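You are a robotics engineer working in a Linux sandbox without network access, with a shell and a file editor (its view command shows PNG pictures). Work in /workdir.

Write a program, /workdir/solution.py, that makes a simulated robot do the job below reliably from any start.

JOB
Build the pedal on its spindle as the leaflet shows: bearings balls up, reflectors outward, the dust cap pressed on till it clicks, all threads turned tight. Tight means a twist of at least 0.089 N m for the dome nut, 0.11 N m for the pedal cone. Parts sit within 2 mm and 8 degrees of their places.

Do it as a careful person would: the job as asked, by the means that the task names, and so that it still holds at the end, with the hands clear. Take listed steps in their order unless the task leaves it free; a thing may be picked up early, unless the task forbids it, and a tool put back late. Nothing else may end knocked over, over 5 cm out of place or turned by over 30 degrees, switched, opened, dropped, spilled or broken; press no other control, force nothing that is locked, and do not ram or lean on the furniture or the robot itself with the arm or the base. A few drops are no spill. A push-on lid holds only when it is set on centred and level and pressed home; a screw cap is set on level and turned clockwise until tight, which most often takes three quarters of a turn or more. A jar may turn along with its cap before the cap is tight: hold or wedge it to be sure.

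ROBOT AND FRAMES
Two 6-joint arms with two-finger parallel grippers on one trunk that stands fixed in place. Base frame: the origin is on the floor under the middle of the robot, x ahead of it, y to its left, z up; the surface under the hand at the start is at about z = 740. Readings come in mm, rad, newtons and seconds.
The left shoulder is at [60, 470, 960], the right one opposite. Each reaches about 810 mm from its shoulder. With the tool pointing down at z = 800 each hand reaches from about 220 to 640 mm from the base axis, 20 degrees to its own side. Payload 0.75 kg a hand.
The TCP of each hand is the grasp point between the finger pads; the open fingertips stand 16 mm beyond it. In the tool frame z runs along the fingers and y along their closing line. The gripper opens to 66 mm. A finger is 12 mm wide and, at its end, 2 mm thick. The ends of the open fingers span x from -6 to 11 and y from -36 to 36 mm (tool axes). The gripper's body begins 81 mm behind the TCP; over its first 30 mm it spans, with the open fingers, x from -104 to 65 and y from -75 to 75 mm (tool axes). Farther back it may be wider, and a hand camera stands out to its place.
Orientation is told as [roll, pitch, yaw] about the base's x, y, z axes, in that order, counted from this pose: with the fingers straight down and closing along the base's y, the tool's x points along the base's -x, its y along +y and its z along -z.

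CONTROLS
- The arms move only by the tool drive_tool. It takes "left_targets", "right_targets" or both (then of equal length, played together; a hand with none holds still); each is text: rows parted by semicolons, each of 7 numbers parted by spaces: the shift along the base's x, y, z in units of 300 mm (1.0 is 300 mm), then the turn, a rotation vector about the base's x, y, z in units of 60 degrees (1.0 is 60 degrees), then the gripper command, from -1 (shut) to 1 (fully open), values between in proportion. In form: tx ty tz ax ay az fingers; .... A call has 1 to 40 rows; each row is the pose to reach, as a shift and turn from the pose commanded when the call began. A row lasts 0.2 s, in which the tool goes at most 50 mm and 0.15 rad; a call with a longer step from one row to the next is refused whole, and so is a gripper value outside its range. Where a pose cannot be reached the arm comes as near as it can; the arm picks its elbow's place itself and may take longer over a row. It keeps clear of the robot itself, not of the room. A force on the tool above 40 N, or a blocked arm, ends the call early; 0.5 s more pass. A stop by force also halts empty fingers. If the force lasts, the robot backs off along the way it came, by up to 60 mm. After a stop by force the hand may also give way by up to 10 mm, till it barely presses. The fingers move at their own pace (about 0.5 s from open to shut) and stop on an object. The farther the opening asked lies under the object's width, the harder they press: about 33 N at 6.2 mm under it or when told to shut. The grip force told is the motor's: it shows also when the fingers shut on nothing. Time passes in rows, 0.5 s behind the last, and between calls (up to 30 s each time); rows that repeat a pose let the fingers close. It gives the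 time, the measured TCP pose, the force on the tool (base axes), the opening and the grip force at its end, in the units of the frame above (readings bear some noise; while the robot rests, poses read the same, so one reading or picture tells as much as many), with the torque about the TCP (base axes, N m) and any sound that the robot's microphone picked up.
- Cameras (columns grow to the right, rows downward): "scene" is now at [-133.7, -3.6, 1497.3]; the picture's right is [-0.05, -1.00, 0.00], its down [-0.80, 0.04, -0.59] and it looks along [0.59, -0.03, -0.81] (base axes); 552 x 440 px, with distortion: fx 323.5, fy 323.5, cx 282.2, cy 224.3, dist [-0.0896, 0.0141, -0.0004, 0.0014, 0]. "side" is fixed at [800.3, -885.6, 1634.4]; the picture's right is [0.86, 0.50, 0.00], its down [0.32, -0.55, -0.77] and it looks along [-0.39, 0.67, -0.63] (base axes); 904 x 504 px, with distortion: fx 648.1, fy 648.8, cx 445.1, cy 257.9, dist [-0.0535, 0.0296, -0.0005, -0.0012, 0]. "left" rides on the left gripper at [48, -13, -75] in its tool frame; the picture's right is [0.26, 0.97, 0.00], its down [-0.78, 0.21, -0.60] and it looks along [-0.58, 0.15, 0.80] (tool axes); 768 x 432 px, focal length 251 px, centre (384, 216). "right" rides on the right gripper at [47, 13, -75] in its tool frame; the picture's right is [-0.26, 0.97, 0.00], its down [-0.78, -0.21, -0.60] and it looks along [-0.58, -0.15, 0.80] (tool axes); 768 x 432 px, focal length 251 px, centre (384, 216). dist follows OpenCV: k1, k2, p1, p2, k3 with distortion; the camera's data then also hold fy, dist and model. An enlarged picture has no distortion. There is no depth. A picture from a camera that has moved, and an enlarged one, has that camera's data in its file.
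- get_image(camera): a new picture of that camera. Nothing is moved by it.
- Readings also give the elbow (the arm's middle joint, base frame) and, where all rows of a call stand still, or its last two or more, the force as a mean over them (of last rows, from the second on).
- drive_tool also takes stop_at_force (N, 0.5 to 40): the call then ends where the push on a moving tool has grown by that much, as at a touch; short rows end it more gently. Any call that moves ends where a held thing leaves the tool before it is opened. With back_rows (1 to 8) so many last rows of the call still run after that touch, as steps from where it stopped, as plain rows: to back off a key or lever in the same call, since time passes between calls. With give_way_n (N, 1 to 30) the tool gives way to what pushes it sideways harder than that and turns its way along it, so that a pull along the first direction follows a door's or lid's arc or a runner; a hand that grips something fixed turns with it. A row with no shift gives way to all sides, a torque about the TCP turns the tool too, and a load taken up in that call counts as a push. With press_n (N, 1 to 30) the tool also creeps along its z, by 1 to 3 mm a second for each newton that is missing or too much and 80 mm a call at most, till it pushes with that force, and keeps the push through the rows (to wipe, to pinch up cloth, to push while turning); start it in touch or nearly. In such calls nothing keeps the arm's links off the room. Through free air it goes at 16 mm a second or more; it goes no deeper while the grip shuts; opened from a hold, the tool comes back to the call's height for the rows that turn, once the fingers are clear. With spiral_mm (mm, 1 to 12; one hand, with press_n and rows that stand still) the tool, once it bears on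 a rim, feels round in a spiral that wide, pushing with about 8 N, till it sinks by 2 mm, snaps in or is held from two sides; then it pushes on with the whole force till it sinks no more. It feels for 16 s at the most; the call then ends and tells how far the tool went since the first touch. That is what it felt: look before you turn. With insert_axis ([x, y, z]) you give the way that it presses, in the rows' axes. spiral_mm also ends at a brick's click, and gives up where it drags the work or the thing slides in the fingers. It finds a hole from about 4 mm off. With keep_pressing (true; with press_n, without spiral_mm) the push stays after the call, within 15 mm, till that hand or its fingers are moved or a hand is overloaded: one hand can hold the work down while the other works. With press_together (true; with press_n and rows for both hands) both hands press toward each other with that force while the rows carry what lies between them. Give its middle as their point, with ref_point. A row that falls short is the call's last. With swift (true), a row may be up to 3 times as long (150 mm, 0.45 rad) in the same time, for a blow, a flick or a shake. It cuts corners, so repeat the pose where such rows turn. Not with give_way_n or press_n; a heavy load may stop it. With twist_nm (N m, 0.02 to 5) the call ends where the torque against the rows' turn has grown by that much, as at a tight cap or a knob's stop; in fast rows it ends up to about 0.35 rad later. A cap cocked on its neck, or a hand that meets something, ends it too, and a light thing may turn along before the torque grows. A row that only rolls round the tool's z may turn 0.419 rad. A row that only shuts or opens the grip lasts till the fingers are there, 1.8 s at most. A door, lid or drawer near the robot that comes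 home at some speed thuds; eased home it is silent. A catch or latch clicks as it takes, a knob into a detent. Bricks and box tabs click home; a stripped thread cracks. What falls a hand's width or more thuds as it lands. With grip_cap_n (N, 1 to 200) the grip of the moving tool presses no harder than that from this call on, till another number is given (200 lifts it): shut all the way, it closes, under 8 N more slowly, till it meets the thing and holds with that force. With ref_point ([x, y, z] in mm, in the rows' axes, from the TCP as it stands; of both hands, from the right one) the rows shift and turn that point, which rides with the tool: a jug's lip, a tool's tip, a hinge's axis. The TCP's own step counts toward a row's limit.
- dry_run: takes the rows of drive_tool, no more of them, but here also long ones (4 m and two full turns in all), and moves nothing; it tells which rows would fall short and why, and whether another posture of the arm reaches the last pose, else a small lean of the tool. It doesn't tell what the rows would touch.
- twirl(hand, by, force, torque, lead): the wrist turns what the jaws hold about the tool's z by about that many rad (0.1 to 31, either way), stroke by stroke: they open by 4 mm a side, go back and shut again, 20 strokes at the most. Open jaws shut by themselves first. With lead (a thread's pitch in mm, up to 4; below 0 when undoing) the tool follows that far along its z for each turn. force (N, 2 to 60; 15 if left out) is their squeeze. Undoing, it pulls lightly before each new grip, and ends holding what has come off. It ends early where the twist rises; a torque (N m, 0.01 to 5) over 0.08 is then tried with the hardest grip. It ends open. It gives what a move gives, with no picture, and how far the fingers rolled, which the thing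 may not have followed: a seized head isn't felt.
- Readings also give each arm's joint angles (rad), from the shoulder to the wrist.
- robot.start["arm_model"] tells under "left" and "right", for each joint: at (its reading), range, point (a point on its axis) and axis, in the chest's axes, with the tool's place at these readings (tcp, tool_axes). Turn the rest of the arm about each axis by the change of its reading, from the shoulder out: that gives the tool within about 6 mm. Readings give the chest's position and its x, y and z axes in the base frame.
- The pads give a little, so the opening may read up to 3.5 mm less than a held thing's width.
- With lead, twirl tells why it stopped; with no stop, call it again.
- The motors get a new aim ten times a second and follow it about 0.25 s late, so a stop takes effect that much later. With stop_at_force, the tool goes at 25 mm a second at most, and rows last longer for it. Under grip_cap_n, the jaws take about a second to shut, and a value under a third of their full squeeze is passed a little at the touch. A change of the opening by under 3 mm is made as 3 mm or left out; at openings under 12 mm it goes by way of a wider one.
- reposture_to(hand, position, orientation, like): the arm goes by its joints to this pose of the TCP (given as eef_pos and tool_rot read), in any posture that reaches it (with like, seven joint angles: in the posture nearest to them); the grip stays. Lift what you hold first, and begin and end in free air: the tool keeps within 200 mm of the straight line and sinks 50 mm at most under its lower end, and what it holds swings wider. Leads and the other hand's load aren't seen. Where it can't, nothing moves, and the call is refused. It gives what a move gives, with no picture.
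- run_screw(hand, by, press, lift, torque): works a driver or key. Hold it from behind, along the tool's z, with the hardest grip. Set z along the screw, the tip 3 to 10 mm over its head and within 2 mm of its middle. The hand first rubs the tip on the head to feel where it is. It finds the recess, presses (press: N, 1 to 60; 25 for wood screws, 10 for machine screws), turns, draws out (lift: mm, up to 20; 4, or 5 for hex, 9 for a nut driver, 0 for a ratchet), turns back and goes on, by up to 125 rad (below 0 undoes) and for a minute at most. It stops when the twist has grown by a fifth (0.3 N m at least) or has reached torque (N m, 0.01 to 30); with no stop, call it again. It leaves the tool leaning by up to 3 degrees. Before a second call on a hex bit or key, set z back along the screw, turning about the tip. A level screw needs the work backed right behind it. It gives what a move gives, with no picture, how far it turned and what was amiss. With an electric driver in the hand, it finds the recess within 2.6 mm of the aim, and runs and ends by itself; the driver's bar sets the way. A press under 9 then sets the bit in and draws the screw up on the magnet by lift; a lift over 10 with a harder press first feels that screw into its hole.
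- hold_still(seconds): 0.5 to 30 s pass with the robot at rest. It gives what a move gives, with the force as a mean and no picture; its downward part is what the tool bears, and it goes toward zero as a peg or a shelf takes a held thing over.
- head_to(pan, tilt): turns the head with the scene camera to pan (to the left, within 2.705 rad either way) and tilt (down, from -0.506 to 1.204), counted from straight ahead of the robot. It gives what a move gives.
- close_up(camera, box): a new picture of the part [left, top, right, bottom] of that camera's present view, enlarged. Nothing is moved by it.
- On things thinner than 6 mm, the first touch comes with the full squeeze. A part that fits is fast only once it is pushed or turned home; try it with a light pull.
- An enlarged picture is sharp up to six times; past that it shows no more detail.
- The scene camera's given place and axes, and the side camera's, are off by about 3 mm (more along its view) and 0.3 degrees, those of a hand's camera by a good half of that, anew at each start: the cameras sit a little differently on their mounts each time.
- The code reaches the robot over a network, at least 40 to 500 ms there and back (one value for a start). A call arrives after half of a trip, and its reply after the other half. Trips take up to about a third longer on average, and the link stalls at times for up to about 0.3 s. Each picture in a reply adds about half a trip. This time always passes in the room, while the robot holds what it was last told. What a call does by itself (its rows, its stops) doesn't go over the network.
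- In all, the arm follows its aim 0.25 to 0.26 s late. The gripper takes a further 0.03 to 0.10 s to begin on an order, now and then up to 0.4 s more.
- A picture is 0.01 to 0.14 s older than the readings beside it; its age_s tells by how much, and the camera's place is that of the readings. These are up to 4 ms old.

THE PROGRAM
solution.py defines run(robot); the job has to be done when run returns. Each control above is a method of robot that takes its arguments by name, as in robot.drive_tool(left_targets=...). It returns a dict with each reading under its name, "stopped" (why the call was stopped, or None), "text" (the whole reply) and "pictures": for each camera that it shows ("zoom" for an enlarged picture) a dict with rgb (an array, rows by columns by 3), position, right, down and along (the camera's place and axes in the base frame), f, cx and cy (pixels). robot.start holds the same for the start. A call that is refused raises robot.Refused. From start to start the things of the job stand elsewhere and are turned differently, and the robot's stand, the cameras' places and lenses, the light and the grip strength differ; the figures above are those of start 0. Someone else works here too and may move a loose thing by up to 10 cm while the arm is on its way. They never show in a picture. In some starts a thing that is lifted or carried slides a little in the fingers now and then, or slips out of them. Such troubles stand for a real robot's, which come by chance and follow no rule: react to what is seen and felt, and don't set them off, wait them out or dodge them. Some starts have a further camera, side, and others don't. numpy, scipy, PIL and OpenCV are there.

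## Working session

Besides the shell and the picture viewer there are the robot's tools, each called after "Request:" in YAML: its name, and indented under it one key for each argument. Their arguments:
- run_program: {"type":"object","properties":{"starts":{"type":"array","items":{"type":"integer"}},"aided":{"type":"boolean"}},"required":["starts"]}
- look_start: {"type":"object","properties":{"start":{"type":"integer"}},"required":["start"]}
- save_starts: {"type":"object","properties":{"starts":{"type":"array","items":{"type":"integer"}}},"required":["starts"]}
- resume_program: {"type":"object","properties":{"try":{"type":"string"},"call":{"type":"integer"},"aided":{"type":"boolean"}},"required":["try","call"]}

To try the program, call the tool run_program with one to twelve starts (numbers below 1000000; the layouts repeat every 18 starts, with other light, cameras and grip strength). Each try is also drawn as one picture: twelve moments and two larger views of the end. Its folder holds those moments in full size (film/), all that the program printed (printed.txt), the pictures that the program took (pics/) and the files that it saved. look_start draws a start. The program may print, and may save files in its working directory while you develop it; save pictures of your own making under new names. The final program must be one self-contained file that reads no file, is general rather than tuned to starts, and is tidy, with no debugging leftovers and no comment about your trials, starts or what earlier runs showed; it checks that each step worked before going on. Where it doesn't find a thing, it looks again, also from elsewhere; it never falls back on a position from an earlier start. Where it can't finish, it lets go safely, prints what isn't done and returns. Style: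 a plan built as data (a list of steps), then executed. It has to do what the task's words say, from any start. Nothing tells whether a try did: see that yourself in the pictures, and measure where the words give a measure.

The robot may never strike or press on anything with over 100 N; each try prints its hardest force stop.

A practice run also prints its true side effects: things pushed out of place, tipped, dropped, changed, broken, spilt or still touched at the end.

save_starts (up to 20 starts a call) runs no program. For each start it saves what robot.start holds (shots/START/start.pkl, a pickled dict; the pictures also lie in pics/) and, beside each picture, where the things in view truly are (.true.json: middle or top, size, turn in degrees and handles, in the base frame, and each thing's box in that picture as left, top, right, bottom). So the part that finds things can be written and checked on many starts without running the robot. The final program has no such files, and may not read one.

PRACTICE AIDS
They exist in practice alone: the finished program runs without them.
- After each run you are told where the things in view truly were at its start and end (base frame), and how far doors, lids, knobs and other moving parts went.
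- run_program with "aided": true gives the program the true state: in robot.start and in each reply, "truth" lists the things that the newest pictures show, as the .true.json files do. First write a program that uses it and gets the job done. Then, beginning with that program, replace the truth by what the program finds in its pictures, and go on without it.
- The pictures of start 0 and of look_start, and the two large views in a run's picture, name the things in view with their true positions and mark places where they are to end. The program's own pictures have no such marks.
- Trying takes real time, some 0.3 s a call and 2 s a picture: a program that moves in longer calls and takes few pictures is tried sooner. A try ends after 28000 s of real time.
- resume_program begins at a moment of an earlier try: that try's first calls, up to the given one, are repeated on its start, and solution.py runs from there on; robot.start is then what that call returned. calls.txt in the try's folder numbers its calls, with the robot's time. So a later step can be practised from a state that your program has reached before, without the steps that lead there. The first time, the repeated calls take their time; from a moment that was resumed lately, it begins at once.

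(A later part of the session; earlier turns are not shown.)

```bash
cd /workdir && sed -n 205,265p src/70_skills.py && cat src/80_plan.py && cat src/60_planning.py
```

```text
        jig = self.bench.jig
        self.approach(jig, lambda: move)
        self.grasp(jig)
        arm = self.arm
        start, hold = arm.hand, inverse(jig.pose) @ arm.hand
        for _ in range(2):
            way = (move.goal @ hold - arm.hand)[:3, 3] * (1, 1, 0)
            if norm(way) > 8 and arm.gap > move.grip.width - 1:
                goal = pose([*(arm.hand[:2, 3] + unit(way)[:2] * min(50, norm(way))), start[2, 3]], start[:3, :3])
                arm.glide(goal, 9, free=False, push=10 * unit(way) + 4 * UP)
        self.release()
        moved = arm.hand @ inverse(hold)
        jig.pose = upright(*moved[:2, 3], TABLE, yaw_of(moved))
        self.withdraw(100)
        self.park()
        self.bench.track_landmarks()


# ---------------------------------------------------------------- fitting parts

HARDEST_PUSH = 27.0     # N
STROKE_END = 2.6        # the wrist turns threads between this angle and its opposite


def likeliest_hole(misses):
    """Where a hole most likely lies from where it was seen, given the places at which a part did not go in."""
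    places = np.mgrid[-10:11, -10:11, 0:1].reshape(3, -1).T / 5

    def nearness(spot, spread=0.5):
        return np.exp(-0.5 * (norm((places - spot)[:, :2], axis=1) / spread) ** 2)

    belief = nearness(0, 0.6) * np.prod([1 - 0.7 * nearness(miss) for miss in misses], axis=0)
    return max(places, key=lambda spot: belief @ nearness(spot))


class Fitter(Worker):
    """Fetches a part, slips it on and presses it home."""

    def __init__(self, bench, step):
        super().__init__(bench, step)
        loose = [part for part in bench.parts if part.kind is step.kind and part.seat is None]
        self.part = max(loose, key=lambda part: part.found)
        self.site = None        # the part's seat on the jig, turned as the hand brings it
        self.seat = None        # and where that was last seen
        self.height = None      # how far above the seat the part was left, once it is on

    def work(self):
        if self.height is None:
            if not self.arm.load:
                self.fetch()
            self.put_on()
        if self.part.seat is None:
            self.finish()
        self.part.pose, self.part.seat = self.bench.jig.pose @ self.site, self.site

    def fetch(self):
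        """Takes the part up, by way of a better place on the table if need be."""
        bench, part, step = self.bench, self.part, self.step
        for _ in range(5):
            self.approach(part, lambda: Planner(bench, part).next_move(bench.jig.pose @ step.seat, step.depth))
            self.pick(part, 30 + step.depth * self.is_on(part.pose))
# ---------------------------------------------------------------- the plan

@dataclass
class Gate:
    """An edge that a part must pass on its way down."""
    z: float                # above the table
    aim: float              # how near the part must be aimed there


@dataclass
class Step:
    title: str
    worker: type
    kind: Kind = None       # the part that is fitted
    x: float = 0.0          # its seat on the jig: along it,
    z: float = 0.0          # and above the table
    gates: tuple = ()
    guide: Kind = JIG       # what it goes on
    turns: float = 0.0      # of its thread
    twist: float = 0.0      # N m at the wrist, which include the wrist's friction and that of the hand's side load

    @property
    def depth(self):
        return self.gates[0].z - self.z

    @property
    def seat(self):
        return upright(self.x, 0, self.z, HALF * (self.x < 0))


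SPINDLE, SHOULDER, LIPS = Gate(129.0, 0.6), Gate(114.0, 0.3), Gate(46.7, 0.5)
STUD, SLOT, CUP = Gate(122.6, 0.4), Gate(111.0, 0.3), Gate(119.0, 0.3)
PLAN = [
    Step("find the parts", Surveyor),
    Step("bring the jig within reach", Hauler),
    Step("fit the seal", Fitter, SEAL, 0, 34.3, (SPINDLE, SHOULDER)),
    Step("fit the inner bearing", Fitter, BEARING, 0, 36.9, (SPINDLE, SHOULDER)),
    Step("fit the studded plate", Fitter, STUDDED_PLATE, 0, 42.0, (SPINDLE, SHOULDER, LIPS)),
    Step("fit the barrel", Fitter, BARREL, 0, 45.0, (SPINDLE, SHOULDER)),
    Step("fit the first tread block", Fitter, BLOCK, 32.0, 45.0, (STUD,), STUDDED_PLATE),
    Step("fit the second tread block", Fitter, BLOCK, -32.0, 45.0, (STUD,), STUDDED_PLATE),
    Step("fit the first reflector", Fitter, REFLECTOR, 41.3, 51.0, (SLOT,), BLOCK),
    Step("fit the second reflector", Fitter, REFLECTOR, -41.3, 51.0, (SLOT,), BLOCK),
    Step("fit the outer plate", Fitter, OUTER_PLATE, 0, 111.0, (SPINDLE, STUD), STUDDED_PLATE),
    Step("fit the first washer", Fitter, WASHER, 32.0, 114.0, (STUD,), OUTER_PLATE),
    Step("fit the second washer", Fitter, WASHER, -32.0, 114.0, (STUD,), OUTER_PLATE),
    Step("screw on the first dome nut", Screwer, NUT, 32.0, 115.6, (STUD,), OUTER_PLATE, 6.5, 0.28),
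    Step("screw on the second dome nut", Screwer, NUT, -32.0, 115.6, (STUD,), OUTER_PLATE, 6.5, 0.28),
    Step("fit the outer bearing", Fitter, BEARING, 0, 114.9, (SPINDLE, CUP)),
    Step("screw on the cone", Screwer, CONE, 0, 120.1, (SPINDLE,), JIG, 4.2, 0.28),
    Step("press on the dust cap", Snapper, CAP, 0, 114.8, (SPINDLE,)),
]


def run(robot):
    bench = Bench(robot)
    for count, step in enumerate(PLAN):
        if not step.worker(bench, step).carry_out():
            print("Not done: " + "; ".join(left.title for left in PLAN[count:]))
            return
    print("The pedal is built.")
# ---------------------------------------------------------------- planning moves

PLAY = 8.0      # the fingers open this much wider than a part
CLOCK = np.arange(12) * WHOLE / 12
UPRIGHT_REACH = 560.0       # from a shoulder to where a hand that points down works well on the pedal


class Room:
    """Tells how near a hand comes to the things about it."""

    def __init__(self, bench, *without):
        self.ground, self.bodies = bench.ground, bench.bodies(*without)
        self.clouds = [body.cloud for body in self.bodies]
        self.boxes = np.array([(cloud.min(0), cloud.max(0)) for cloud in self.clouds])

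    def gap(self, mover, enough):
        corners = mover.corners
        gap = min(enough, corners[:, 2].min() - TABLE)
        low, high = corners.min(0) - gap, corners.max(0) + gap
        for k in np.flatnonzero(np.all((self.boxes[:, 0] < high) & (self.boxes[:, 1] > low), axis=1)):
            near = self.clouds[k][np.all((self.clouds[k] > low) & (self.clouds[k] < high), axis=1)]
            gap = min(gap, self.bodies[k].gap(corners).min(), mover.gap(near).min(initial=gap))
        return gap

    def gaps(self, hand, opening, load=None):
        """How far the fingers with their load, and the rest of the gripper, keep from everything."""
        riders = fingers_at(opening) + ([load] if load else [])
        return min(self.gap(body.moved(hand @ body.pose), 25) for body in riders), self.gap(Body(GRIPPER, hand), 30)

    def sunk(self, hand, opening):
        """How far the hand must rise for its fingertips to clear the ground as they shut."""
        tips = carry(hand, [(x, y, FINGER_TIP) for x in (-2, 9) for half in (opening / 2 + 2, (opening - PLAY) / 2) for y in (-half, half)])
        return max(0, (self.ground.height(tips) + 0.4 - tips[:, 2]).max())


@dataclass(eq=False)
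class Move:
    """An arm takes a part and brings it to a goal."""
    grip: Grip
    hold: np.ndarray            # the hand in the part's axes
    pitch: float                # of the fingers against the part's axis
    arm: Arm = None
    goal: np.ndarray = None
    cost: float = 0.0
    final: bool = False         # whether the goal is on the pedal

    @property
    def opening(self):
        return self.grip.width + PLAY


@cache
def holds(kind):
    """The moves, as yet without arm or goal, in which the hand itself clears the part."""
    found = []
    for grip, pitch in itertools.product(kind.grips, np.arange(-100, 101, 5 if kind.period == HALF else 10) * DEG):
        pad = (0.5 if kind.threaded and not pitch else 3.5 + 3 * np.sin(2 * pitch), 0, 12.5)
        for yaw in grip.phase + np.arange(0, WHOLE - 0.01, grip.period or 15 * DEG):
            hold = pose(grip.point, tool_axes(yaw, pitch)) @ inverse(pose(pad))
            cloud = carry(inverse(hold), kind.shape.cloud)
            if GRIPPER.gap(cloud).min() > 3 and all(finger.gap(cloud).min() > 1.5 for finger in fingers_at(grip.width + PLAY)):
                found.append(Move(grip, hold, pitch))
    return found


def slant(hand):
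    """A cost for a hand that leans, above all with its camera low."""
    return 2.5 * np.arccos(min(1, -hand[2, 2])) ** 2 + 2 * min(0, hand[2, 0]) ** 2


def cheapest(moves, risk):
    """The move whose cost and risk are least together, or None. Risks take time to reckon."""
    best = None
    for move in sorted(moves, key=lambda option: option.cost):
        if move.cost >= (best.cost - 0.3 if best else np.inf):
            break
        move.cost += risk(move)
        if move.cost < (best.cost if best else np.inf):
            best = move
    return best


class Planner:
    """Chooses the arm, the hold and the goal for one part."""

    def __init__(self, bench, part):
        self.bench, self.part, self.kind, self.room = bench, part, part.kind, Room(bench, part)
        self.known = {}

    def remembered(self, function, hand, *more):
        key = (function, np.int32(np.round(hand * 20)).tobytes(), more)
            self.known[key] = function(hand, *more)

    def effort(self, arm, hand):
        return self.remembered(arm.linkage.strain, hand) + slant(hand)

    def risk(self, hands, opening):
        """A cost for the tightest of these poses. A fingertip may just touch what is under it."""
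        worst = 0
        for hand in hands:
            fingers, gripper = self.remembered(self.room.gaps, raised(hand, 2), opening)
            if fingers < 0.8 or gripper < 5:
                return np.inf
            worst = max(worst, 5 * np.exp(-fingers / 0.8) * (fingers < 2.3) + 6 * np.exp(-gripper / 6))
        wider = self.remembered(self.room.gaps, raised(hands[0], 2), opening + 5)[0]
        return worst + 0.4 * max(0, 2 - wider)

    def risk_on_table(self, move, frame):
        hand = frame @ move.hold
        return self.risk([hand @ pose((0, 0, -back)) for back in (0, 20, 45, 70)] + [raised(hand, 35)], move.opening)

    def takings(self, frame):
        """The moves, as yet without a goal, that take the part from this pose."""
        for move in holds(self.kind):
            hand = frame @ move.hold
            short = self.room.sunk(hand, move.opening) / -hand[2, 2] if hand[2, 2] < -0.4 else np.inf
            for arm in self.bench.arms if short <= move.grip.slack else []:
                cost = self.effort(arm, hand) + move.grip.cost + 0.2 * short
                if cost < np.inf:
                    yield replace(move, hold=move.hold @ pose((0, 0, -short)), arm=arm, cost=cost)

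    def fitting(self, frame, seat, depth):
        """The best move from this pose straight on to the seat, which lies so deep under its entry."""
        period = 0 if self.kind.threaded else self.kind.period
        goals = [seat @ upright(0, 0, 0, yaw) for yaw in np.arange(0, WHOLE - 0.01, period or 30 * DEG)]
        moves = [replace(move, goal=goal, final=True, cost=move.cost + 1.5 * self.effort(move.arm, raised(goal @ move.hold, depth + 6)))
                 for move in self.takings(frame) if move.grip.fits and abs(move.pitch) < (0.01 if self.kind.threaded else 1.3) for goal in goals]
        for move in moves if self.kind.threaded else []:
            move.cost += 0.5 * (move.arm.linkage.joints(move.goal @ move.hold)[5] + 1)      # leaves room for a long first stroke

        def risk(move):
            hands = [raised(move.goal @ move.hold, height) for height in (min(depth, self.kind.drop), 8 + depth / 2, 8 + depth)]
            return self.risk_on_table(move, frame) + self.risk(hands, move.opening)

        return cheapest(moves, risk)

    def free_spots(self):
        """Places well apart where the part may be put down, those that both arms reach best first."""
        radius = self.kind.radius
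        spots = np.mgrid[240:640:10, -450:450:10, TABLE:TABLE + 1].reshape(3, -1).T
        clear = KDTree(np.vstack(self.room.clouds)[:, :2]).query(spots[:, :2])[0] - radius
        spots = spots[(clear > 18) & (clear < 70) & (self.bench.foreign.query(spots)[0] > radius + 30)]
        farthest = np.max([norm(spots - arm.linkage.shoulder, axis=1) for arm in self.bench.arms], axis=0)
        chosen = []
        for spot in spots[np.argsort(farthest + 0.3 * norm(spots - self.part.place, axis=1))]:
            if all(norm(spot - other) > 25 + radius for other in chosen):
                chosen.append(spot)
                yield spot

    def put_at(self, move, spot, axes, onward):
        """The move with a goal on the table."""
        goal = self.remembered(self.resting, pose(spot, axes))
        effort = self.effort(move.arm, goal @ move.hold)
        drop = self.room.sunk(goal @ move.hold, move.opening) if effort < np.inf else 0
        return replace(move, goal=raised(goal, drop), final=False, cost=move.cost + effort + onward + 0.2 * drop)

    def resting(self, frame):
        return self.room.ground.rested(self.kind.shape, frame[:3, :3], frame[None, :3, 3])[0]

    def standing(self, moves, onward):
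        """The best of these moves with a goal at which the part is left upright; onward lists poses and their costs."""
        options = []
        for move, (frame, cost) in itertools.product(moves, onward):
            leans = (move.pitch, np.clip(move.pitch, -0.35, 0.35), move.pitch + 0.25, move.pitch - 0.25)
            for tilt in np.unique(np.clip(move.pitch - np.array(leans), -self.kind.tip, self.kind.tip)):
                axes = turn(tilt * (frame @ move.hold)[:3, 1]) @ frame[:3, :3]
                options.append(self.put_at(move, frame[:3, 3], axes, cost + 3 * abs(tilt)))
        return cheapest(options, lambda move: self.risk_on_table(move, move.goal))

    def putting_away(self, move):
        """This move, with a goal on the table."""
        spots = itertools.islice(self.free_spots(), 30)
        move = self.standing([replace(move, cost=0)], [(upright(*spot, yaw), 0) for spot in spots for yaw in CLOCK])
        if not move:
            raise Trouble(f"no place to put the {self.part.name} down was found")
        return move

    def relays(self, deed):
        """For each spot from which the deed could be done: the poses in which the part could stand there, with their costs."""
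        for spot in itertools.islice(self.free_spots(), 50):
            count = round(self.kind.period / CLOCK[1]) or 1
            sequels = [deed(self.resting(upright(*spot, yaw))) for yaw in CLOCK[:count]]
            if any(sequels):
                yield [(upright(*spot, yaw), sequel.cost + 2) for yaw, sequel in zip(CLOCK, itertools.cycle(sequels)) if sequel]

    def safe_takings(self, frame):
        """The best taking for each arm, grip and pitch."""
        groups = {}
        for move in self.takings(frame):
            groups.setdefault((move.arm, move.grip, move.pitch), []).append(move)
        return list(filter(None, (cheapest(group, lambda move: self.risk_on_table(move, frame)) for group in groups.values())))

    def tipping(self, frame):
        """The best move that stands the part on its rim where it is."""
        options = []
        for move, tilt, yaw in itertools.product(self.safe_takings(frame), (QUARTER, 82 * DEG), CLOCK):
            axes = rz(yaw) @ turn(np.copysign(tilt, move.pitch) * move.hold[:3, 1])
            options.append(self.put_at(move, frame[:3, 3], axes, 10 * (QUARTER - tilt)))
        return cheapest(options, lambda move: self.risk_on_table(move, move.goal))

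    def next_move(self, seat, depth):
        """Straight on to the pedal, or over on its rim if it is inverted; unless another place serves better for that."""
        def deed(frame):
            return self.tipping(frame) if self.part.inverted else self.fitting(frame, seat, depth)

        direct = deed(self.part.pose)
        if direct and direct.cost < 7 + 6 * self.part.inverted:
            return direct
        relay = self.standing(self.safe_takings(self.part.pose), sum(itertools.islice(self.relays(deed), 8), []))
        if not direct and not relay:
            raise Trouble(f"no way to take the {self.part.name} was found")
        return min(filter(None, (direct, relay)), key=lambda move: move.cost)

    def tamping(self, seat, ready):
        """A move in which the fingertips bear on the part's top, as squarely as can be; one arm stands ready."""
        grip, moves = Grip((0, 0, self.kind.top[0]), self.kind.top[1], 0), []
        yaws = np.arange(0, WHOLE - 0.01, HALF if self.kind.period else 5 * DEG)
        for arm, pitch, yaw in itertools.product(self.bench.arms, np.arange(-30, 31, 5) * DEG, yaws):
            hold = pose(grip.point, tool_axes(yaw, pitch))
            hold = hold @ inverse(pose((3.5 - 5 * np.clip(12 * hold[2, 0], -1, 1), 0, FINGER_TIP + 0.5)))
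            turn = norm(difference(seat @ hold, arm.hand)[3:]) if arm is ready else 2
            moves.append(Move(grip, hold, pitch, arm, seat, self.effort(arm, raised(seat @ hold, 20)) + 20 * abs(pitch) + turn))
        move = cheapest(moves, lambda option: self.risk([raised(seat @ option.hold, 7)], option.opening))
        if not move:
            raise Trouble(f"the {self.part.name} cannot be reached")
        return move

    def towing(self):
        """A straight slide of the jig to where the arms work better on it, or None."""
        jig = self.part
        ways = np.mgrid[-250:101:10, -200:201:10, 0:1].reshape(3, -1).T.astype(float)
        studs = carry(jig.pose, [(-STUD_OFFSET, 0, 0), (STUD_OFFSET, 0, 0)]) + ways[:, None]
        left, right = (norm((studs - arm.linkage.shoulder)[..., :2], axis=2).max(1) - UPRIGHT_REACH for arm in self.bench.arms)
        shared = 4 * np.maximum(right, 0) + 1.2 * np.maximum(left, 0)
        handed_over = 4 * np.maximum(left, 0) + 0.7 * abs(right - 115) + 120
        margins = self.bench.foreign.query(carry(jig.pose, box(94, 70, 0)) + ways[:, None])[0].min(1)
        costs = np.minimum(shared, handed_over) + 0.7 * np.maximum(38 - margins, 0) + 0.05 * norm(ways, axis=1) + 30 * ways.any(1)
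        base = jig.cloud[jig.cloud[:, 2] < TABLE + 1][::2, :2]
        things = KDTree(np.vstack(self.room.clouds)[:, :2])
        at_first, takings = things.query(base)[0].min(), list(self.takings(jig.pose))
        for k in np.argsort(costs):
            way, length = ways[k], norm(ways[k])
            if not length:
                break
            stations = np.arange(length, 0, -12)
            if margins[k] > 6 and all(things.query(base + way[:2] * gone / length)[0].min() > min(12, at_first - 1 + gone / 15) for gone in stations):
                goal = shifted(jig.pose, way)
                moves = [replace(move, goal=goal, cost=move.cost + self.effort(move.arm, goal @ move.hold)
                                 - 3 * abs((goal @ move.hold)[:3, 1] @ way) / length) for move in takings]
                move = cheapest(moves, lambda option: self.risk_on_table(option, jig.pose) + self.risk_on_table(option, option.goal))
                if move:
                    return move
        return None
```

```bash
cd /workdir && cat src/45_finding.py src/50_bench.py
```

```text
# ---------------------------------------------------------------- finding things

class Ground:
    """The table with the mats on it."""

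    def __init__(self, mats=()):
        self.mats = list(mats)

    def beyond(self, points):
        """The level way from the nearest mat to each point."""
        ways = np.full(np.shape(points), 1e4)
        for mat in self.mats:
            local = carry(inverse(mat.pose), points)
            way = (local - np.clip(local, -MAT / 2, MAT / 2)) * (1, 1, 0) @ mat.pose[:3, :3].T
            ways = np.where((norm(way, axis=-1) < norm(ways, axis=-1))[..., None], way, ways)
        return ways

    def height(self, points, margin=0.0):
        return TABLE + MAT[2] * (norm(self.beyond(points), axis=-1) <= margin)

    def rested(self, shape, axes, spots):
        """Poses of the shape as it lies, turned so, at each spot; over the edge of a mat it leans."""
        corners = shape.corners @ axes.T
        foot = corners[corners[:, 2] < corners[:, 2].min() + 1]
        middle = np.r_[(corners.min(0) + corners.max(0))[:2] / 2, corners[:, 2].min()]
        ways = self.beyond(spots)
        distances, spans = norm(ways, axis=1), (unit(ways) @ (foot - middle).T).max(1)
        slopes = ((distances > 0) & (distances < spans)) * np.minimum(0.75, MAT[2] / np.maximum(distances + spans, 1))
        turns = Rotation.from_rotvec(np.cross(UP, unit(ways)) * np.arcsin(slopes)[:, None]).as_matrix()
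        frames = np.tile(np.eye(4), (len(spots), 1, 1))
        frames[:, :3, :3] = turns @ axes
        frames[:, :3, 3] = np.c_[spots[:, :2], self.height(spots) + spans * slopes] - turns @ middle
        return frames


class Finder:
    """Looks for shapes all over one picture, outside what is known already."""

    def __init__(self, sight, ground, known):
        self.sight, self.picture, self.ground, self.known = sight, sight.pictures[-1], ground, list(known)
        self.open = np.ones((1, *self.picture.colours.shape[1:]), np.float32)
        for body in self.known:
            if body not in ground.mats:
                pixels = np.clip(sight.pixels(self.picture, body.corners), -5000, 5000)
                cv2.fillConvexPoly(self.open[0], cv2.convexHull(np.int32(pixels + 1.5)), 0.2)

    def spots(self, pitch):
        """A grid over what the picture shows of the table within the arms' reach."""
        grid = np.mgrid[190:700:pitch, -620:620:pitch, TABLE:TABLE + 1].reshape(3, -1).T
        return grid[self.picture.shows(self.sight.pixels(self.picture, grid))]

    def rate(self, shape, frames, pitch):
        """Rough scores for poses that are all turned about alike."""
        sight, picture = self.sight, self.picture
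        body = Body(shape, pose(frames[:, :3, 3].mean(0), frames[0, :3, :3]))
        views = (inverse(sight.pose) @ frames @ inverse(body.pose))[:, :3].astype(np.float32)

        def pixels_of(points, chosen):
            return picture.project(np.float32(np.c_[points, np.ones(len(points))]) @ views[chosen].transpose(0, 2, 1))

        points, materials = sight.faces(body)
        pixels = pixels_of(points, slice(None))
        openness = picture.lookup(self.open, 0, pixels)
        scores = (picture.lookup(picture.colours, materials, pixels) * openness).sum(1) / (len(points) + 0.5)
        best = np.argsort(-scores)[:1 + len(frames) // 6]
        points, _, normals, weights, _ = sight.samples(body, picture)
        some = slice(None, None, 1 + len(points) // 120)
        shrink = int(np.clip(0.6 * pitch * picture.f / norm(body.place - sight.pose[:3, 3]), 2, 8))
        edges = picture.edginess(pixels_of(points[some], best), normals[some], shrink) @ weights[some] / (weights[some].sum() + 1)
        scores[best] = scores[best] + 4 * np.maximum(edges, 0) * (0.3 + scores[best])
        return scores

    def starts(self, shape, rest, period, pitch, keep):
        """The best few distinct poses of the shape in one way of lying."""
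        spots, rough, chosen = self.spots(pitch), [], []
        count = int(period * norm(np.ptp(shape.corners @ rest.T, axis=0)[:2]) / 3 / pitch) + 1
        for yaw in np.arange(count if len(spots) else 0) * period / count:
            frames = self.ground.rested(shape, rz(yaw) @ rest, spots)
            scores = self.rate(shape, frames, pitch)
            rough += [(scores[k], frames[k].copy()) for k in np.argsort(-scores)[:60]]
        marks = shape.corners[::1 + len(shape.corners) // 12]
        for _, frame in sorted(rough, key=lambda entry: -entry[0]):
            if len(chosen) < keep and all(norm(carry(frame, marks) - carry(other, marks), axis=1).mean() > 1.7 * pitch for other in chosen):
                chosen.append(frame)
        return chosen

    def find(self, shape, period, sides=(), perches=()):
        """The shape at its likeliest pose: on one of the perches, else upright or on one of its sides."""
        for body in (self.refine(shape, frame, 1.0) for frame in perches):
            if body.support > 0.36 and self.sight.likeness(body, self.known, self.open) > 0.3:
                return replace(body, support=body.support + 0.2)
        pitch = 2.0 + norm(shape.corners[:, :2], axis=1).max() / 16
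        starts = self.starts(shape, np.eye(3), period, pitch, 9) + [frame for side in sides for frame in self.starts(shape, side, WHOLE, pitch, 4)]
        bodies = [self.refine(shape, frame, pitch) for frame in starts]
        if self.ground.mats and max([body.support for body in bodies], default=0) < 0.7:
            bodies += [self.refine(shape, frame, pitch, askew=True) for frame in starts]
        bodies.sort(key=lambda body: -body.support)
        return next((body for body in bodies if not self.clashes(body)), Body(shape, pose()))

    def refine(self, shape, frame, pitch, askew=False):
        swing = pitch / norm(np.ptp(carry(frame, shape.corners), axis=0)[:2]) * 2 / DEG
        body = Body(shape, frame, doubt(pitch, 3, 12, swing) if askew else doubt(pitch, 0.2, 0.2, swing))
        settle_on(self.sight, [body], body, self.known, keep=2)
        body.spread = fit([self.sight], [body], self.known, (3,), {body: frame})[body]
        body.support *= self.credit(body) * (0.9 if askew else 1)
        return body

    def credit(self, body):
        """Near 1 if the body is in view, has its colours and stands out against the table or a mat."""
        picture, pixels = self.picture, self.sight.pixels(self.picture, body.cloud)
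        in_view = np.mean(picture.shows(pixels) & ~self.sight.hidden(body.cloud, self.known))
        ways = np.array(polygon(0, 0, 1, 24))
        rim = pixels[np.argmax(ways @ pixels.T, 1)] + 4 * ways
        rim = np.vstack([rim, (rim + np.roll(rim, 1, 0)) / 2])
        bare = picture.lookup(picture.colours, WOOD, rim) + picture.lookup(picture.colours, RED, rim)
        apart = np.maximum(bare, 0.7 - picture.lookup(self.open, 0, rim)).mean()
        return min(1, 0.3 + in_view) * min(1, 0.35 + apart) * (0.3 + 0.7 * self.sight.likeness(body, self.known, self.open))

    def clashes(self, body):
        core = np.vstack([body.cloud, (body.cloud + body.middle) / 2])
        return any(np.mean(other.gap(core) < -0.3) > 0.12 for other in self.known)

    def foreign(self):
        """Spots that show neither bare table nor a known thing, and all that lie beyond the table's near edge."""
        colours, spots = self.picture.colours, self.spots(6)
        plain = cv2.medianBlur(np.uint8(colours[WOOD] + colours[RED] + (self.open[0] < 1) > 0.3), 5)
        odd = self.picture.lookup(plain[None], 0, self.sight.pixels(self.picture, spots)) == 0
        standing = np.vstack([body.corners for body in self.known])
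        halves = (spots @ way < (standing @ way).min() - margin for way in map(heading, np.arange(-25, 26) * DEG) for margin in range(0, 220, 4))
        return spots[odd | max(halves, key=lambda half: np.sum(odd[half & (spots[:, 0] > 220)] - 0.3))]


# ---------------------------------------------------------------- what is on the table

WORK_AREA = np.vstack([(470, 0, TABLE) + box(500, 1000, 0), (850, 0, TABLE + 270)])
FOUND = 0.42


class Bench:
    """What is known of the things on the table, and the looking that keeps it true."""

    def __init__(self, robot):
        self.robot = robot
        self.arms = [Arm(robot, name) for name in ("left", "right")]
        self.lens = Picture(robot.start["pictures"]["scene"])
        self.ground, self.furniture, self.parts = Ground(), [Body(platform_shape(), pose())], []
        self.head = self.jig = self.foreign = None

    @property
    def fitted(self):
        return [part for part in self.parts if part.seat is not None]

    def bodies(self, *without):
        """Everything that stands on the table."""
        left_out = [*without, *(arm.part for arm in self.arms), *(part for part in self.parts if not part.found)]
        return [body for body in (self.jig, *self.ground.mats, *self.furniture, *self.parts) if body and body not in left_out]

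    def glance(self, points):
        """The head camera's enlarged view of these points."""
        return Sight([enlarged(self.robot, "scene", self.lens, carry(inverse(self.head), points))], self.head)

    def survey(self):
        self.furniture, self.parts = self.furniture[:1], []
        for arm in self.arms:
            arm.go_home()
        for pan, tilt in ((0.0, 0.92), (0.2, 0.82), (-0.2, 1.0)):
            self.robot.head_to(pan=pan, tilt=tilt)
            self.head = Picture(self.robot.get_image(camera="scene")["pictures"]["scene"]).told
            if self.find_landmarks():
                break
        else:
            raise Trouble("the jig and the two mats were not all found")
        for mat in self.ground.mats:
            sight = self.glance(carry(mat.pose, box(MAT[0] + 150, MAT[1] + 200, 90)))
            for kind, posts in dict(KIT)[mat.shape]:
                part = Part(kind.shape, mat.pose, name=kind.name, kind=kind, perches=[mat.pose @ pose(post) for post in posts])
                self.seek(part, sight)
                self.parts.append(part)
        self.foreign = KDTree(Finder(self.glance(WORK_AREA), self.ground, self.bodies(*self.furniture)).foreign())

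    def find_landmarks(self):
        """Finds the jig, the mats and the leaflet, and by them corrects the head camera's pose."""
        whole, found, plain_mat = self.glance(WORK_AREA), [], mat_shape([], [])
        for shape, period in ((JIG.shape, HALF), (plain_mat, HALF), (plain_mat, HALF), (leaflet_shape(), WHOLE)):
            found.append(Finder(whole, Ground(), self.furniture + found).find(shape, period))
        if min(body.support for body in found) < 0.15:
            return False
        for k, shapes in enumerate(([JIG.shape], dict(KIT), dict(KIT))):
            finder = Finder(self.glance(found[k].surroundings(25)), Ground(), self.furniture)
            options = [finder.refine(shape, found[k].pose @ upright(0, 0, 0, yaw), 3) for shape in shapes for yaw in (0, HALF)]
            found[k] = max(options, key=lambda body: body.support)
            whole.pictures.append(finder.picture)
        found, whole.spread = [body.moved(spread=doubt(5, 0, 0, 2)) for body in found], doubt(3, 4, 0.3, 0.3)
        fit([whole], found, self.furniture, (6, 4, 3, 3))
        jig, *mats, leaflet = (body.moved() for body in found)
        if min(body.support for body in (jig, *mats)) < 0.5 or mats[0].shape is mats[1].shape:
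            return False
        self.head, self.ground, self.jig = whole.pose, Ground(mats), Part(jig.shape, jig.pose, name=JIG.name, kind=JIG)
        self.furniture.append(leaflet)
        return True

    def match(self, part, sight):
        """The best match for the part in a picture."""
        finder, kind = Finder(sight, self.ground, self.bodies(part)), part.kind
        best = finder.find(kind.shape, kind.period, (), part.perches)
        if best.support < 0.55 and kind.sides:
            best = finder.find(kind.shape, kind.period, kind.sides, part.perches)
        return best

    def seek(self, part, sight):
        """Looks for a part with the head camera: in this picture, else all over the table. Tells whether it is found."""
        areas = sorted(itertools.product((310, 560), (-400, -135, 135, 400), (TABLE,)), key=lambda middle: norm(middle - part.place))
        best = None
        for sight in itertools.chain([sight], (self.glance(middle + box(330, 350, 40)) for middle in areas)):
            body = self.match(part, sight)
            if 0.25 < body.support < 0.55:
                body = self.match(part, self.glance(body.surroundings(20)))
            best = body if best is None or body.support > best.support else best
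            if best.support > FOUND:
                break
        if best.support > 0.33:
            part.adopt(best)
        part.found = best.support > 0.33
        return part.found

    def landmark_at(self, frame, landmark, riders):
        """The landmark as the head camera finds it near this pose, partly hidden by what it carries."""
        screens = self.furniture + [part.moved(frame @ inverse(landmark.pose) @ part.pose) for part in riders]
        return Finder(self.glance(landmark.moved(frame).surroundings(25)), Ground(), screens).refine(landmark.shape, frame, 3)

    def track_landmarks(self):
        """Finds the jig and the mats anew with the head camera; what they carry goes with them."""
        for landmark in (self.jig, *self.ground.mats):
            riders = self.fitted if landmark is self.jig else [
                part for part in self.bodies(self.jig, *self.ground.mats, *self.furniture) if landmark.gap(part.place[None])[0] < 12]
            best = self.landmark_at(landmark.pose, landmark, riders)
            if best.support < 0.5:
                rough = Finder(self.glance(landmark.surroundings(130)), Ground(), self.furniture).find(landmark.shape, HALF)
                turned = upright(0, 0, 0, HALF * round((yaw_of(landmark.pose) - yaw_of(rough.pose)) / HALF))
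                best = max(best, self.landmark_at(rough.pose @ turned, landmark, riders), key=lambda body: body.support)
            if best.support < 0.25:
                raise Trouble("the jig or a mat was not found")
            change = upright(*best.place[:2], landmark.place[2], yaw_of(best.pose)) @ inverse(landmark.pose)
            if norm(carry(change, landmark.corners) - landmark.corners, axis=1).max() > 2.5:
                for body in (landmark, *riders):
                    body.pose = change @ body.pose
                for part in riders:
                    part.perches = [change @ perch for perch in part.perches]

    def guide(self, step):
        """What the step's part goes on."""
        return min((part for part in self.fitted if part.kind is step.guide), key=lambda part: abs(part.seat[0, 3] - step.x), default=self.jig)

    def landmark_near(self, point):
        return min([self.jig, *self.ground.mats], key=lambda body: body.gap(point[None])[0])

    def look(self, arm, anchor, close=None, needed=0.3):
        """Takes a picture and a close one of these points, and finds by the anchor where the hand is."""
        if arm.mount is arm.told_mount and not arm.load:
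            arm.align_camera()
        sight, bodies = arm.sight([arm.picture()]), self.bodies()
        expected = sight.pose
        sight.spread = 2 * sight.spread
        if settle_on(sight, [anchor], sight, bodies) < 0.45:
            sight.pose = expected
        if close is not None:
            sight.pictures.append(arm.picture(carry(expected @ inverse(sight.pose), close)))
        aids = [body.moved(spread=doubt(1.5, 0.2, 0, 0.4)) for body in [self.jig, *self.ground.mats] if body is not anchor]
        aids += [part.moved(spread=doubt(0.3, 0.15, 0.2, 1)) for part in self.fitted if anchor is self.jig]
        covariance = fit([sight], [anchor, *aids], bodies, (6, 3, 3), {sight: expected})[sight]
        if anchor.support < needed:
            raise Trouble(f"the {anchor.name or 'mat'} is not where it was")
        if anchor.support > 0.45:
            hand = sight.pose @ inverse(arm.mount)
            arm.linkage.learn(arm.told, hand, doubt_at(covariance, hand[:3, 3] - sight.pose[:3, 3]))
        sight.pose, sight.spread = arm.hand @ arm.mount, None
        return sight

    def refit(self, sight, part, spread, turns=1):
        """The part as it best fits the close picture; several turns of it may be tried."""
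        sight, middle = replace(sight, pictures=sight.pictures[-1:]), pose(part.shape.bounds[0])
        if not part.kind.period:
            unturned = np.eye(6) - 0.99 * block_diag(np.zeros((3, 3)), np.outer(part.pose[:3, 2], part.pose[:3, 2]))
            turns, spread = 1, unturned @ spread @ unturned
        starts = [part.pose @ middle @ upright(0, 0, 0, k * part.kind.period / turns) @ inverse(middle) for k in range(turns)]
        best = max((part.moved(start, spread) for start in starts), key=lambda body: settle_on(sight, [body], body, self.bodies(part)))
        best.spread = fit([sight], [best], self.bodies(part), (3,), {best: part.pose} if turns == 1 else None)[best]
        return best

    def study(self, arm, part, afresh):
        """Looks at a part on the table from the hand, and corrects its pose."""
        if part is self.jig:
            self.look(arm, part)
            return
        sight = self.look(arm, self.landmark_near(part.place), part.surroundings(14 if afresh else 7), 0)
        best = self.refit(sight, part, part.spread + doubt(2.5, 0.7, 0.4, 3), 4 if afresh and part.kind.radius < 30 else 1)
        if best.support < 0.55 and afresh:
            best = max(best, self.match(part, sight), key=lambda body: body.support)
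        if best.support < FOUND:
            raise Trouble(f"the {part.name} is not where it was")
        part.adopt(best)
```

```bash
cd /workdir && cat src/25_models.py
```

```text
# ---------------------------------------------------------------- the kit

WOOD, RED, GREEN, BLUE, BRASS, AMBER, GLOSS, PALE, BLACK, STEEL = range(10)
# Log brightness, red over green and green over blue against the table's wood; then how far each strays.
MATERIALS = np.array([
    [0.00, 0.00, 0.00, 0.30, 0.05, 0.05], [-0.38, 0.45, -0.15, 0.35, 0.10, 0.08],
    [-0.40, -0.30, -0.14, 0.35, 0.08, 0.07], [-0.26, -0.59, -0.70, 0.40, 0.20, 0.20],
    [-0.50, 0.24, 0.35, 0.45, 0.16, 0.25], [-0.55, 0.41, 0.75, 0.40, 0.13, 0.25],
    [-0.10, 0.30, 0.50, 0.45, 0.19, 0.60], [0.00, -0.09, -0.19, 0.45, 0.08, 0.06],
    [-1.25, -0.07, -0.20, 0.55, 0.12, 0.10], [-0.35, -0.03, -0.15, 0.50, 0.11, 0.07]], np.float32)
TABLE = 740.0
MAT = np.array([249.6, 189.6, 9.0])
STUD_OFFSET = 32.0
THREAD_PITCH = 1.0


def mat_shape(pegs, stands):
    """A mat with its pegs (x, y, radius, height) and stands (x, y, length, width, height), about the middle of its top."""
    shape = Shape(7.0).prism(rectangle(0, 0, *MAT[:2]), -MAT[2], 0, 1.0, (0.3, 0, 1)).coat(RED, 120)
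    for x, y, radius, height in pegs:
        shape.lathe(x, y, [(radius, 0), (radius, height - 0.8), (radius - 0.8, height)], (0.15, 0.2, 0))
    for *outline, height in stands:
        shape.prism(rectangle(*outline), 0, height, 0, (0.3, 0, 0.5))
    return shape


def small_mat_shape():
    pegs = [(-92, -3, 2.5, 5), (-42, -3, 2.5, 5), (80, -3, 3.6, 5.5), (-60, 57, 11, 3.7)]
    shape = mat_shape(pegs, [(45, 55, 10, 19, 12), (93, 55, 10, 19, 12)])
    for x, y, radius in ((-92, -62, 8), (-35, -62, 8), (20, -3, 8), (25, -62, 5), (80, -62, 5)):
        shape.drum(x, y, 0, 8, radius).drum(x, y, 8, 11, radius / 2)
    return shape.ring_patch(-92, -62, 11.3, 9, BLUE, count=30)


def large_mat_shape():
    pegs = [(28, -45, 2.6, 15.5), (92, -45, 2.6, 15.5), (40, 55, 4.5, 15.5)]
    shape = mat_shape(pegs, [(-62, 55, 80, 25.5, 10)]).solid(rectangle(-66, -45, 80, 25.5), 0, 10)
    return shape.ring_patch(-86, -45, 13, 6, PALE).ring_patch(-46, -45, 13, 6, PALE)


def platform_shape():
    """The front of the robot's own platform."""
    return Shape(12.0).prism(rectangle(83, 0, 200, 1300), 780, 834)


def leaflet_shape(width=408.0, length=303.0, lean=30.0):
    """A board that leans back toward +x from the middle of its foot."""
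    corners = np.array([(0, y, z + length / 2) for y, z in rectangle(0, 0, width, length)]) @ ry(lean * DEG).T
    shape, front = Shape(10.0).hull(np.vstack([corners, corners * (1, 1.07, 1) + (4, 0, 0)])), ry(lean * DEG) @ (-1, 0, 0)
    for a, b in zip(corners, np.roll(corners, 1, 0)):
        shape.line(a, b, front, front)
    return shape.coat(PALE, 200)


def jig_shape(length=130.0, width=96.0, height=21.8, label=(-39.0, 62.5, 11.3), cradle=(32.0, 12.0, 40.2), bed=42.0, lip=(3.6, 46.7),
              collar=(10.6, 33.7), shaft=(4.95, 115.0), tip=(4.0, 2.95, 129.0)):
    shape = Shape(4.0).prism(rectangle(0, 0, length, width), 0, height, 1.5, (0.2, 0.5, 1)).coat(GREEN, 100)
    shape.prism(rectangle(0, *label), height, height, 0, (0, 0, 1), solid=False)
    shape.patch([(x, label[0], height) for x in (-28, -25, -22, 22, 25, 28)], UP, PALE)
    for x in (-cradle[0], cradle[0]):
        shape.prism(rectangle(x, 0, *cradle[1:]), height, bed, 0.8, (0.3, 0.7, 1))
        for side in (-1, 1):
            shape.prism(rectangle(x, side * (cradle[2] - lip[0]) / 2, cradle[1], lip[0]), bed - 1, lip[1], 0.8, (0, 0.3, 0.7))
    shape.lathe(0, 0, [(collar[0], collar[1] - 3.5), collar], (0, 1.5))
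    return shape.lathe(0, 0, [(shaft[0], collar[1]), shaft, (tip[0], shaft[1] + 1), (tip[0], tip[2] - 1), tip[1:]], (0.5, 0, 0, 0.5, 1))


def seal_shape(radius=12.0, hole=5.3, height=3.0, bevel=0.4):
    shape = Shape(2.0).lathe(0, 0, [(radius - bevel, 0), (radius, bevel), (radius, height - bevel), (radius - bevel, height)], (0, 1, 1, 0.3))
    return shape.circle(0, 0, height - bevel + 0.3, hole).ring_patch(0, 0, height, 9, BLUE)


def bearing_shape(radius=10.43, hole=5.2, cage=3.65):
    shape = Shape(2.0).lathe(0, 0, [(radius, 0), (radius, cage)], (0.7, 1))
    return shape.circle(0, 0, cage, hole, weight=1.5).ring_patch(0, 0, cage / 2, radius, BRASS, 0).ring_patch(0, 0, cage, radius - 0.5, BRASS)


def washer_shape(radius=7.96, hole=3.39, height=1.6):
    return Shape(1.5).lathe(0, 0, [(radius, 0), (radius, height)], (0.1, 1)).circle(0, 0, height, hole).ring_patch(0, 0, height, 5.7, PALE)


def nut_shape(corner=7.55, hexagon=7.95, dome=6.22, centre=7.7):
    shape = Shape(1.5).prism(polygon(0, 0, corner, 6, np.pi / 6), 0, hexagon, 0, (0.7, 0.5, 1)).ring_patch(0, 0, centre + 0.77 * dome, 0.64 * dome, BRASS, 50)
    shape.ring_patch(0, 0, hexagon / 2, 0.87 * corner, BRASS, 0, 6)
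    return shape.ball(0, 0, centre, dome, hexagon).drum(0, 0, hexagon, centre + 0.5 * dome, 0.87 * dome).drum(0, 0, hexagon, centre + 0.85 * dome, 0.55 * dome)


def cone_shape(radius=10.7, face=10.25, hole=4.28, height=9.2, bevel=0.67):
    shape = Shape(1.8).lathe(0, 0, [(face, 0), (radius, bevel), (radius, height - bevel), (face, height)], (0.6, 1, 1, 0.6))
    shape.circle(0, 0, height, hole, weight=2).circle(0, 0, 0, hole, (-90, -90), 2)
    return shape.ring_patch(0, 0, height, 7.2, STEEL).ring_patch(0, 0, 0, 7.2, STEEL, -90).ring_patch(0, 0, height / 2, radius, STEEL, 0, 24)


def cap_shape(radius=14.74, face=12.76, side=17.0, height=19.0):
    shape = Shape(2.0).lathe(0, 0, [(radius, 0), (radius, side), (face, height)], (0.7, 1, 0.7))
    return shape.ring_patch(0, 0, height, 9, BLACK).ring_patch(0, 0, side / 2, radius, BLACK, 0)


def barrel_shape(radius=8.94, hole=5.4, height=66.0, bevel=0.45, mouth=0.8):
    shape = Shape(2.0).lathe(0, 0, [(radius, 0), (radius, height - bevel), (radius - bevel, height)], (0.7, 2, 0))
    shape.solids.pop()
    return shape.circle(0, 0, height - mouth, hole, weight=2).ring_patch(0, 0, height, 7.3, PALE)


def block_shape(back=-11.0, front=13.9, width=24.0, height=66.0, hole=3.34, slot=(7.07, 12.0, 14.1), mouth=9.6):
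    """Its origin is under the hole, and its slot faces +x."""
    w, (floor, lip, s), m = width / 2, slot, mouth / 2
    half = [(back, -w), (front, -w), (front, -m), (lip, -m), (lip, -s / 2), (floor, -s / 2)]
    shape = Shape(2.0).prism(rectangle((back + front) / 2, 0, front - back, width), 0, height, 0, (1.5, 0.3, 0)).coat(BLACK)
    shape.solids.clear()
    shape.solid(rectangle((back + floor) / 2, 0, floor - back, width), 0, height)
    for side in (-1, 1):
        shape.solid(rectangle((back + front) / 2, side * (w + s / 2) / 2, front - back, w - s / 2), 0, height)
        shape.solid(rectangle((lip + front) / 2, side * (w + m) / 2, front - lip, w - m), 0, height)
    shape.prism(half + [(x, -y) for x, y in half[::-1]], height, height, 0, (0, 0, 1.3), solid=False)
    return shape.circle(0, 0, height, hole, weight=1.5)


def reflector_shape(thickness=3.85, width=12.7, height=60.0):
    shape, across = Shape(2.0).prism(rectangle(0, 0, thickness, width), 0, height, 0, (2.5, 0.4, 2)).coat(AMBER), range(-4, 5, 2)
    return shape.patch([(0, y, 0) for y in across], -UP, GLOSS).patch([(0, y, height) for y in across], UP, GLOSS)


def strip_shape(straight, radius, thickness, hole):
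    """The round-ended strip of both end plates."""
    shape = Shape(2.5)
    for z, slopes, up in ((0, (-90, 0), -UP), (thickness, (0, 90), UP)):
        for side in (-1, 1):
            shape.line((-straight, side * radius, z), (straight, side * radius, z), (0, side, 0), up, weight=1 if z else 0.3)
            shape.circle(side * straight, 0, z, radius, slopes, 1 if z else 0.3, (-90 * side, -90 * side + 180))
        shape.circle(0, 0, z, hole, (slopes[0] + slopes[1],) * 2, 1.5)
    ends = [[side * straight, 0] + radius * heading(a - side * np.pi / 2)[:2] for side in (1, -1) for a in np.linspace(0, np.pi, 7)]
    return shape.solid(ends, 0, thickness).coat(STEEL)


def studded_plate_shape(straight=31.9, radius=15.7, thickness=3.0, hole=5.26, offset=32.0, stud=2.95, face=2.0, height=80.6, tab=(32.0, 13.7, 14.0, 2.0, 6.5)):
    shape = strip_shape(straight, radius, thickness, hole)
    for side in (-1, 1):
        shape.lathe(side * offset, 0, [(stud, thickness), (stud, height - 0.8), (face, height)], (0.3, 0.5, 0.7))
        for z in (20, 45, 70):
            shape.ring_patch(side * offset, 0, z, stud, STEEL, 0, 8)
        for edge in (-1, 1):
            shape.prism(rectangle(side * tab[0], edge * tab[1], *tab[2:4]), thickness, tab[4], 0, (0, 0, 0.3))
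    return shape


def outer_plate_shape(straight=31.9, radius=15.7, thickness=3.0, hole=5.26, offset=32.0, eye=3.25, cup=(12.6, 11.0, 6.7)):
    shape = strip_shape(straight, radius, thickness, hole)
    for side in (-1, 1):
        shape.circle(side * offset, 0, thickness, eye, weight=1.5)
    outside, inside = (polygon(0, 0, reach, 8) for reach in (cup[0] + 0.5, cup[1] + 0.8))
    for k in range(8):
        shape.solid([outside[k - 1], outside[k], inside[k], inside[k - 1]], thickness, 8.0)
    return shape.circle(0, 0, cup[2], cup[0], weight=0.4).circle(0, 0, cup[2], cup[1], weight=0.4).circle(0, 0, thickness, cup[0], (0, 0), 0.4)


def finger_shape(side):
    """One finger in the tool's axes, as it stands when the gripper is shut."""
    def spots(*rows):
        return np.array(rows, float) * [1, side, 1]

    end = spots((-1.25, -0.13, 16.6), (8.6, -0.03, 17.05), (8.6, 2.4, 16.0), (-1.25, 2.0, 16.0))
    knee = spots((-22.45, 5.76, -43), (20.55, 5.76, -43), (20.55, 27.8, -43), (-22.45, 27.8, -43))
    root = spots(*itertools.product((-26, 30), (7, 30), (-53, -82)))
    shape = Shape(1.5).hull(np.vstack([end, knee])).hull(np.vstack([knee, root])).line(end[0], end[1], -UP, weight=3)
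    for k in (0, 2):
        shape.line(end[k], 0.4 * end[k] + 0.6 * knee[k], -UP)
    return shape


def gripper_shape():
    """The gripper without its fingers, in the tool's axes: rail, housing, camera, wrist and palm."""
    shape = Shape(10.0)
    for x0, x1, width, low, high in ((-38, 38, 150, -111, -81), (-106, 0, 52, -165, -81), (36, 66, 50, -100, -71), (-30, 30, 74, -230, -111), (-22, 22, 44, -81, -77)):
        shape.solid(rectangle((x0 + x1) / 2, 0, x1 - x0, width), low, high)
    return shape


@dataclass(eq=False)
class Grip:
    """A way to hold a part, told in its own axes."""
    point: tuple            # where the pads meet it
    width: float
    slack: float            # how much less deep will do
    period: float = 0.0     # the fingers close along y turned by the phase and any number of periods; 0 is any turn
    phase: float = 0.0
    cost: float = 0.0
    fits: bool = True       # whether the part can go on the pedal when held so


@dataclass(eq=False)
class Kind:
    name: str
    shape: Shape
    grips: list
    period: float = 0.0         # the turn after which it looks the same; 0 if it is round
    sides: tuple = ()           # how it can lie other than upright
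    tip: float = 40 * DEG       # from this tilt it falls upright
    reversible: bool = False    # whether both ends look alike
    threaded: bool = False
    tight: bool = False         # whether it must be pressed home
    squeeze: float = 9.0        # how far under its width the fingers are told to shut
    drop: float = 8.0           # how far above its seat it may be let go
    top: tuple = None           # the height at which the fingertips press it home, and their opening

    @property
    def radius(self):
        return norm(self.shape.corners[:, :2], axis=1).max()


WHOLE, HALF, QUARTER, SIXTH = 2 * np.pi, np.pi, np.pi / 2, np.pi / 3
JIG = Kind("jig", jig_shape(), [Grip((0, 0, 28.5), 21.2, 0.0)], HALF)
SEAL = Kind("seal", seal_shape(), [Grip((0, 0, 1.5), 24.0, 3.5)], reversible=True, drop=-3, top=(3.0, 13.5))
BEARING = Kind("bearing", bearing_shape(), [Grip((0, 0, 2.0), 20.9, 3.0)], tight=True, top=(5.2, 13.0))
STUDDED_PLATE = Kind("studded plate", studded_plate_shape(), [Grip((0, 0, 1.5), 31.4, 3.5, HALF, cost=3.0)] + [
    Grip((x, 0, 62.0), 5.9, 3.0, HALF, QUARTER) for x in (-STUD_OFFSET, STUD_OFFSET)], HALF, (rx(99 * DEG),), 28 * DEG, top=(3.0, 16.0))
BARREL = Kind("barrel", barrel_shape(), [Grip((0, 0, 55.0), 17.9, 3.0)], 0, (rx(QUARTER),), 0, True, squeeze=3.5, top=(66.0, 13.0))
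BLOCK = Kind("tread block", block_shape(), [Grip((0, 0, 55.0), 24.0, 3.0, HALF), Grip((1.45, 0, 55.0), 24.9, 3.0, HALF, QUARTER, 1.0, False)],
             WHOLE, tuple(rx(QUARTER) @ rz(k * QUARTER) for k in range(4)), 0, squeeze=3.5, top=(66.0, 14.0))
REFLECTOR = Kind("reflector", reflector_shape(), [Grip((0, 0, 53.0), 12.7, 3.0, HALF), Grip((0, 0, 53.0), 3.85, 3.0, HALF, QUARTER, 2.0)], HALF, (ry(QUARTER),), 0, True, squeeze=3.5, drop=17, top=(60.0, 3.0))
OUTER_PLATE = Kind("outer plate", outer_plate_shape(), [Grip((0, 0, 1.5), 31.4, 3.5, HALF)], HALF, top=(8.0, 22.0))
WASHER = Kind("washer", washer_shape(), [Grip((0, 0, 1.6), 15.9, 3.0)], reversible=True, top=(1.6, 9.5))
NUT = Kind("dome nut", nut_shape(), [Grip((0, 0, 6.4), 13.1, 1.5, SIXTH, QUARTER)], SIXTH, (ry(QUARTER),), 25 * DEG, threaded=True)
CONE = Kind("cone", cone_shape(), [Grip((0, 0, 6.0), 21.4, 2.0)], 0, (rx(QUARTER),), reversible=True, threaded=True)
CAP = Kind("dust cap", cap_shape(), [Grip((0, 0, 9.0), 29.5, 3.0)], squeeze=4.5, top=(19.0, 12.5))

# What each mat holds, the most striking first, with the places of the posts that some parts are kept on.
KIT = [
    (large_mat_shape(), [(BLOCK, []), (BLOCK, []), (OUTER_PLATE, [(-66, -45, 10)]), (STUDDED_PLATE, []), (BARREL, [])]),
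    (small_mat_shape(), [(REFLECTOR, [(45, 55, 0)]), (REFLECTOR, [(93, 55, 0)]), (SEAL, [(-92, -62, 8.3)]),
                         (BEARING, [(-35, -62, 8.3)]), (BEARING, [(20, -3, 8.3)]), (WASHER, [(25, -62, 8.8)]),
                         (WASHER, [(80, -62, 8.8)]), (CAP, []), (NUT, []), (NUT, []), (CONE, [])])]


@dataclass(eq=False)
class Part(Body):
    kind: Kind = None
    perches: list = field(default_factory=list)
    found: bool = False
    seat: np.ndarray = None     # its pose on the jig, once it is fitted
    inverted: bool = False      # whether the end that counts as its top has proved to be its bottom

    def swap_ends(self):
        middle = pose(self.shape.bounds[0])
        self.pose = self.pose @ middle @ pose(axes=ry(HALF)) @ inverse(middle)

    def adopt(self, body):
        """Takes over a fitted body's pose. Of two like ends the upper one counts as the top, else the one that did."""
        top = UP if abs(body.pose[2, 2]) > 0.3 else self.pose[:3, 2]
        self.pose, self.spread, self.support, self.found = body.pose, body.spread, body.support, True
        if self.kind.reversible and body.pose[:3, 2] @ top < 0:
            self.swap_ends()
```

```bash
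cd /workdir/exp && cat g1.py && python3 g1.py reflector 041 039 2>&1 | cut -c1-220 | head -120
```

```text
"gate statistics: for each step of each run, the dips and how they ended"
import sys,re,glob,collections
for d in sorted(sum([glob.glob(f'/workdir/runs/{a}*') for a in sys.argv[2:]],[])):
    T=open(d+'/say.txt').read().split('\n'); step=None; o=[]
    for l in T:
        if m:=re.search(r'===== (\d+)',l): step=int(m[1])
        if step==int(sys.argv[1]) and (m:=re.search(r'off seat \[(\S+) (\S+) (\S+) (\S+) (\S+) .*gates \[(.*?)\] TRUE \[\S+ \S+ (\S+)\] tilt (\d+)',l)):
            g=float(m[6].split(',')[-1]); z=float(m[3])-g
            if z<0.8: o.append(f'({m[1]},{m[2]}){z:.1f}/{m[7]}t{m[8]}')
    print(d[-11:],*o)
Traceback (most recent call last):
  File "/workdir/exp/g1.py", line 7, in <module>
    if step==int(sys.argv[1]) and (m:=re.search(r'off seat \[(\S+) (\S+) (\S+) (\S+) (\S+) .*gates \[(.*?)\] TRUE \[\S+ \S+ (\S+)\] tilt (\d+)',l)):
             ~~~^^^^^^^^^^^^^
ValueError: invalid literal for int() with base 10: 'reflector'
```

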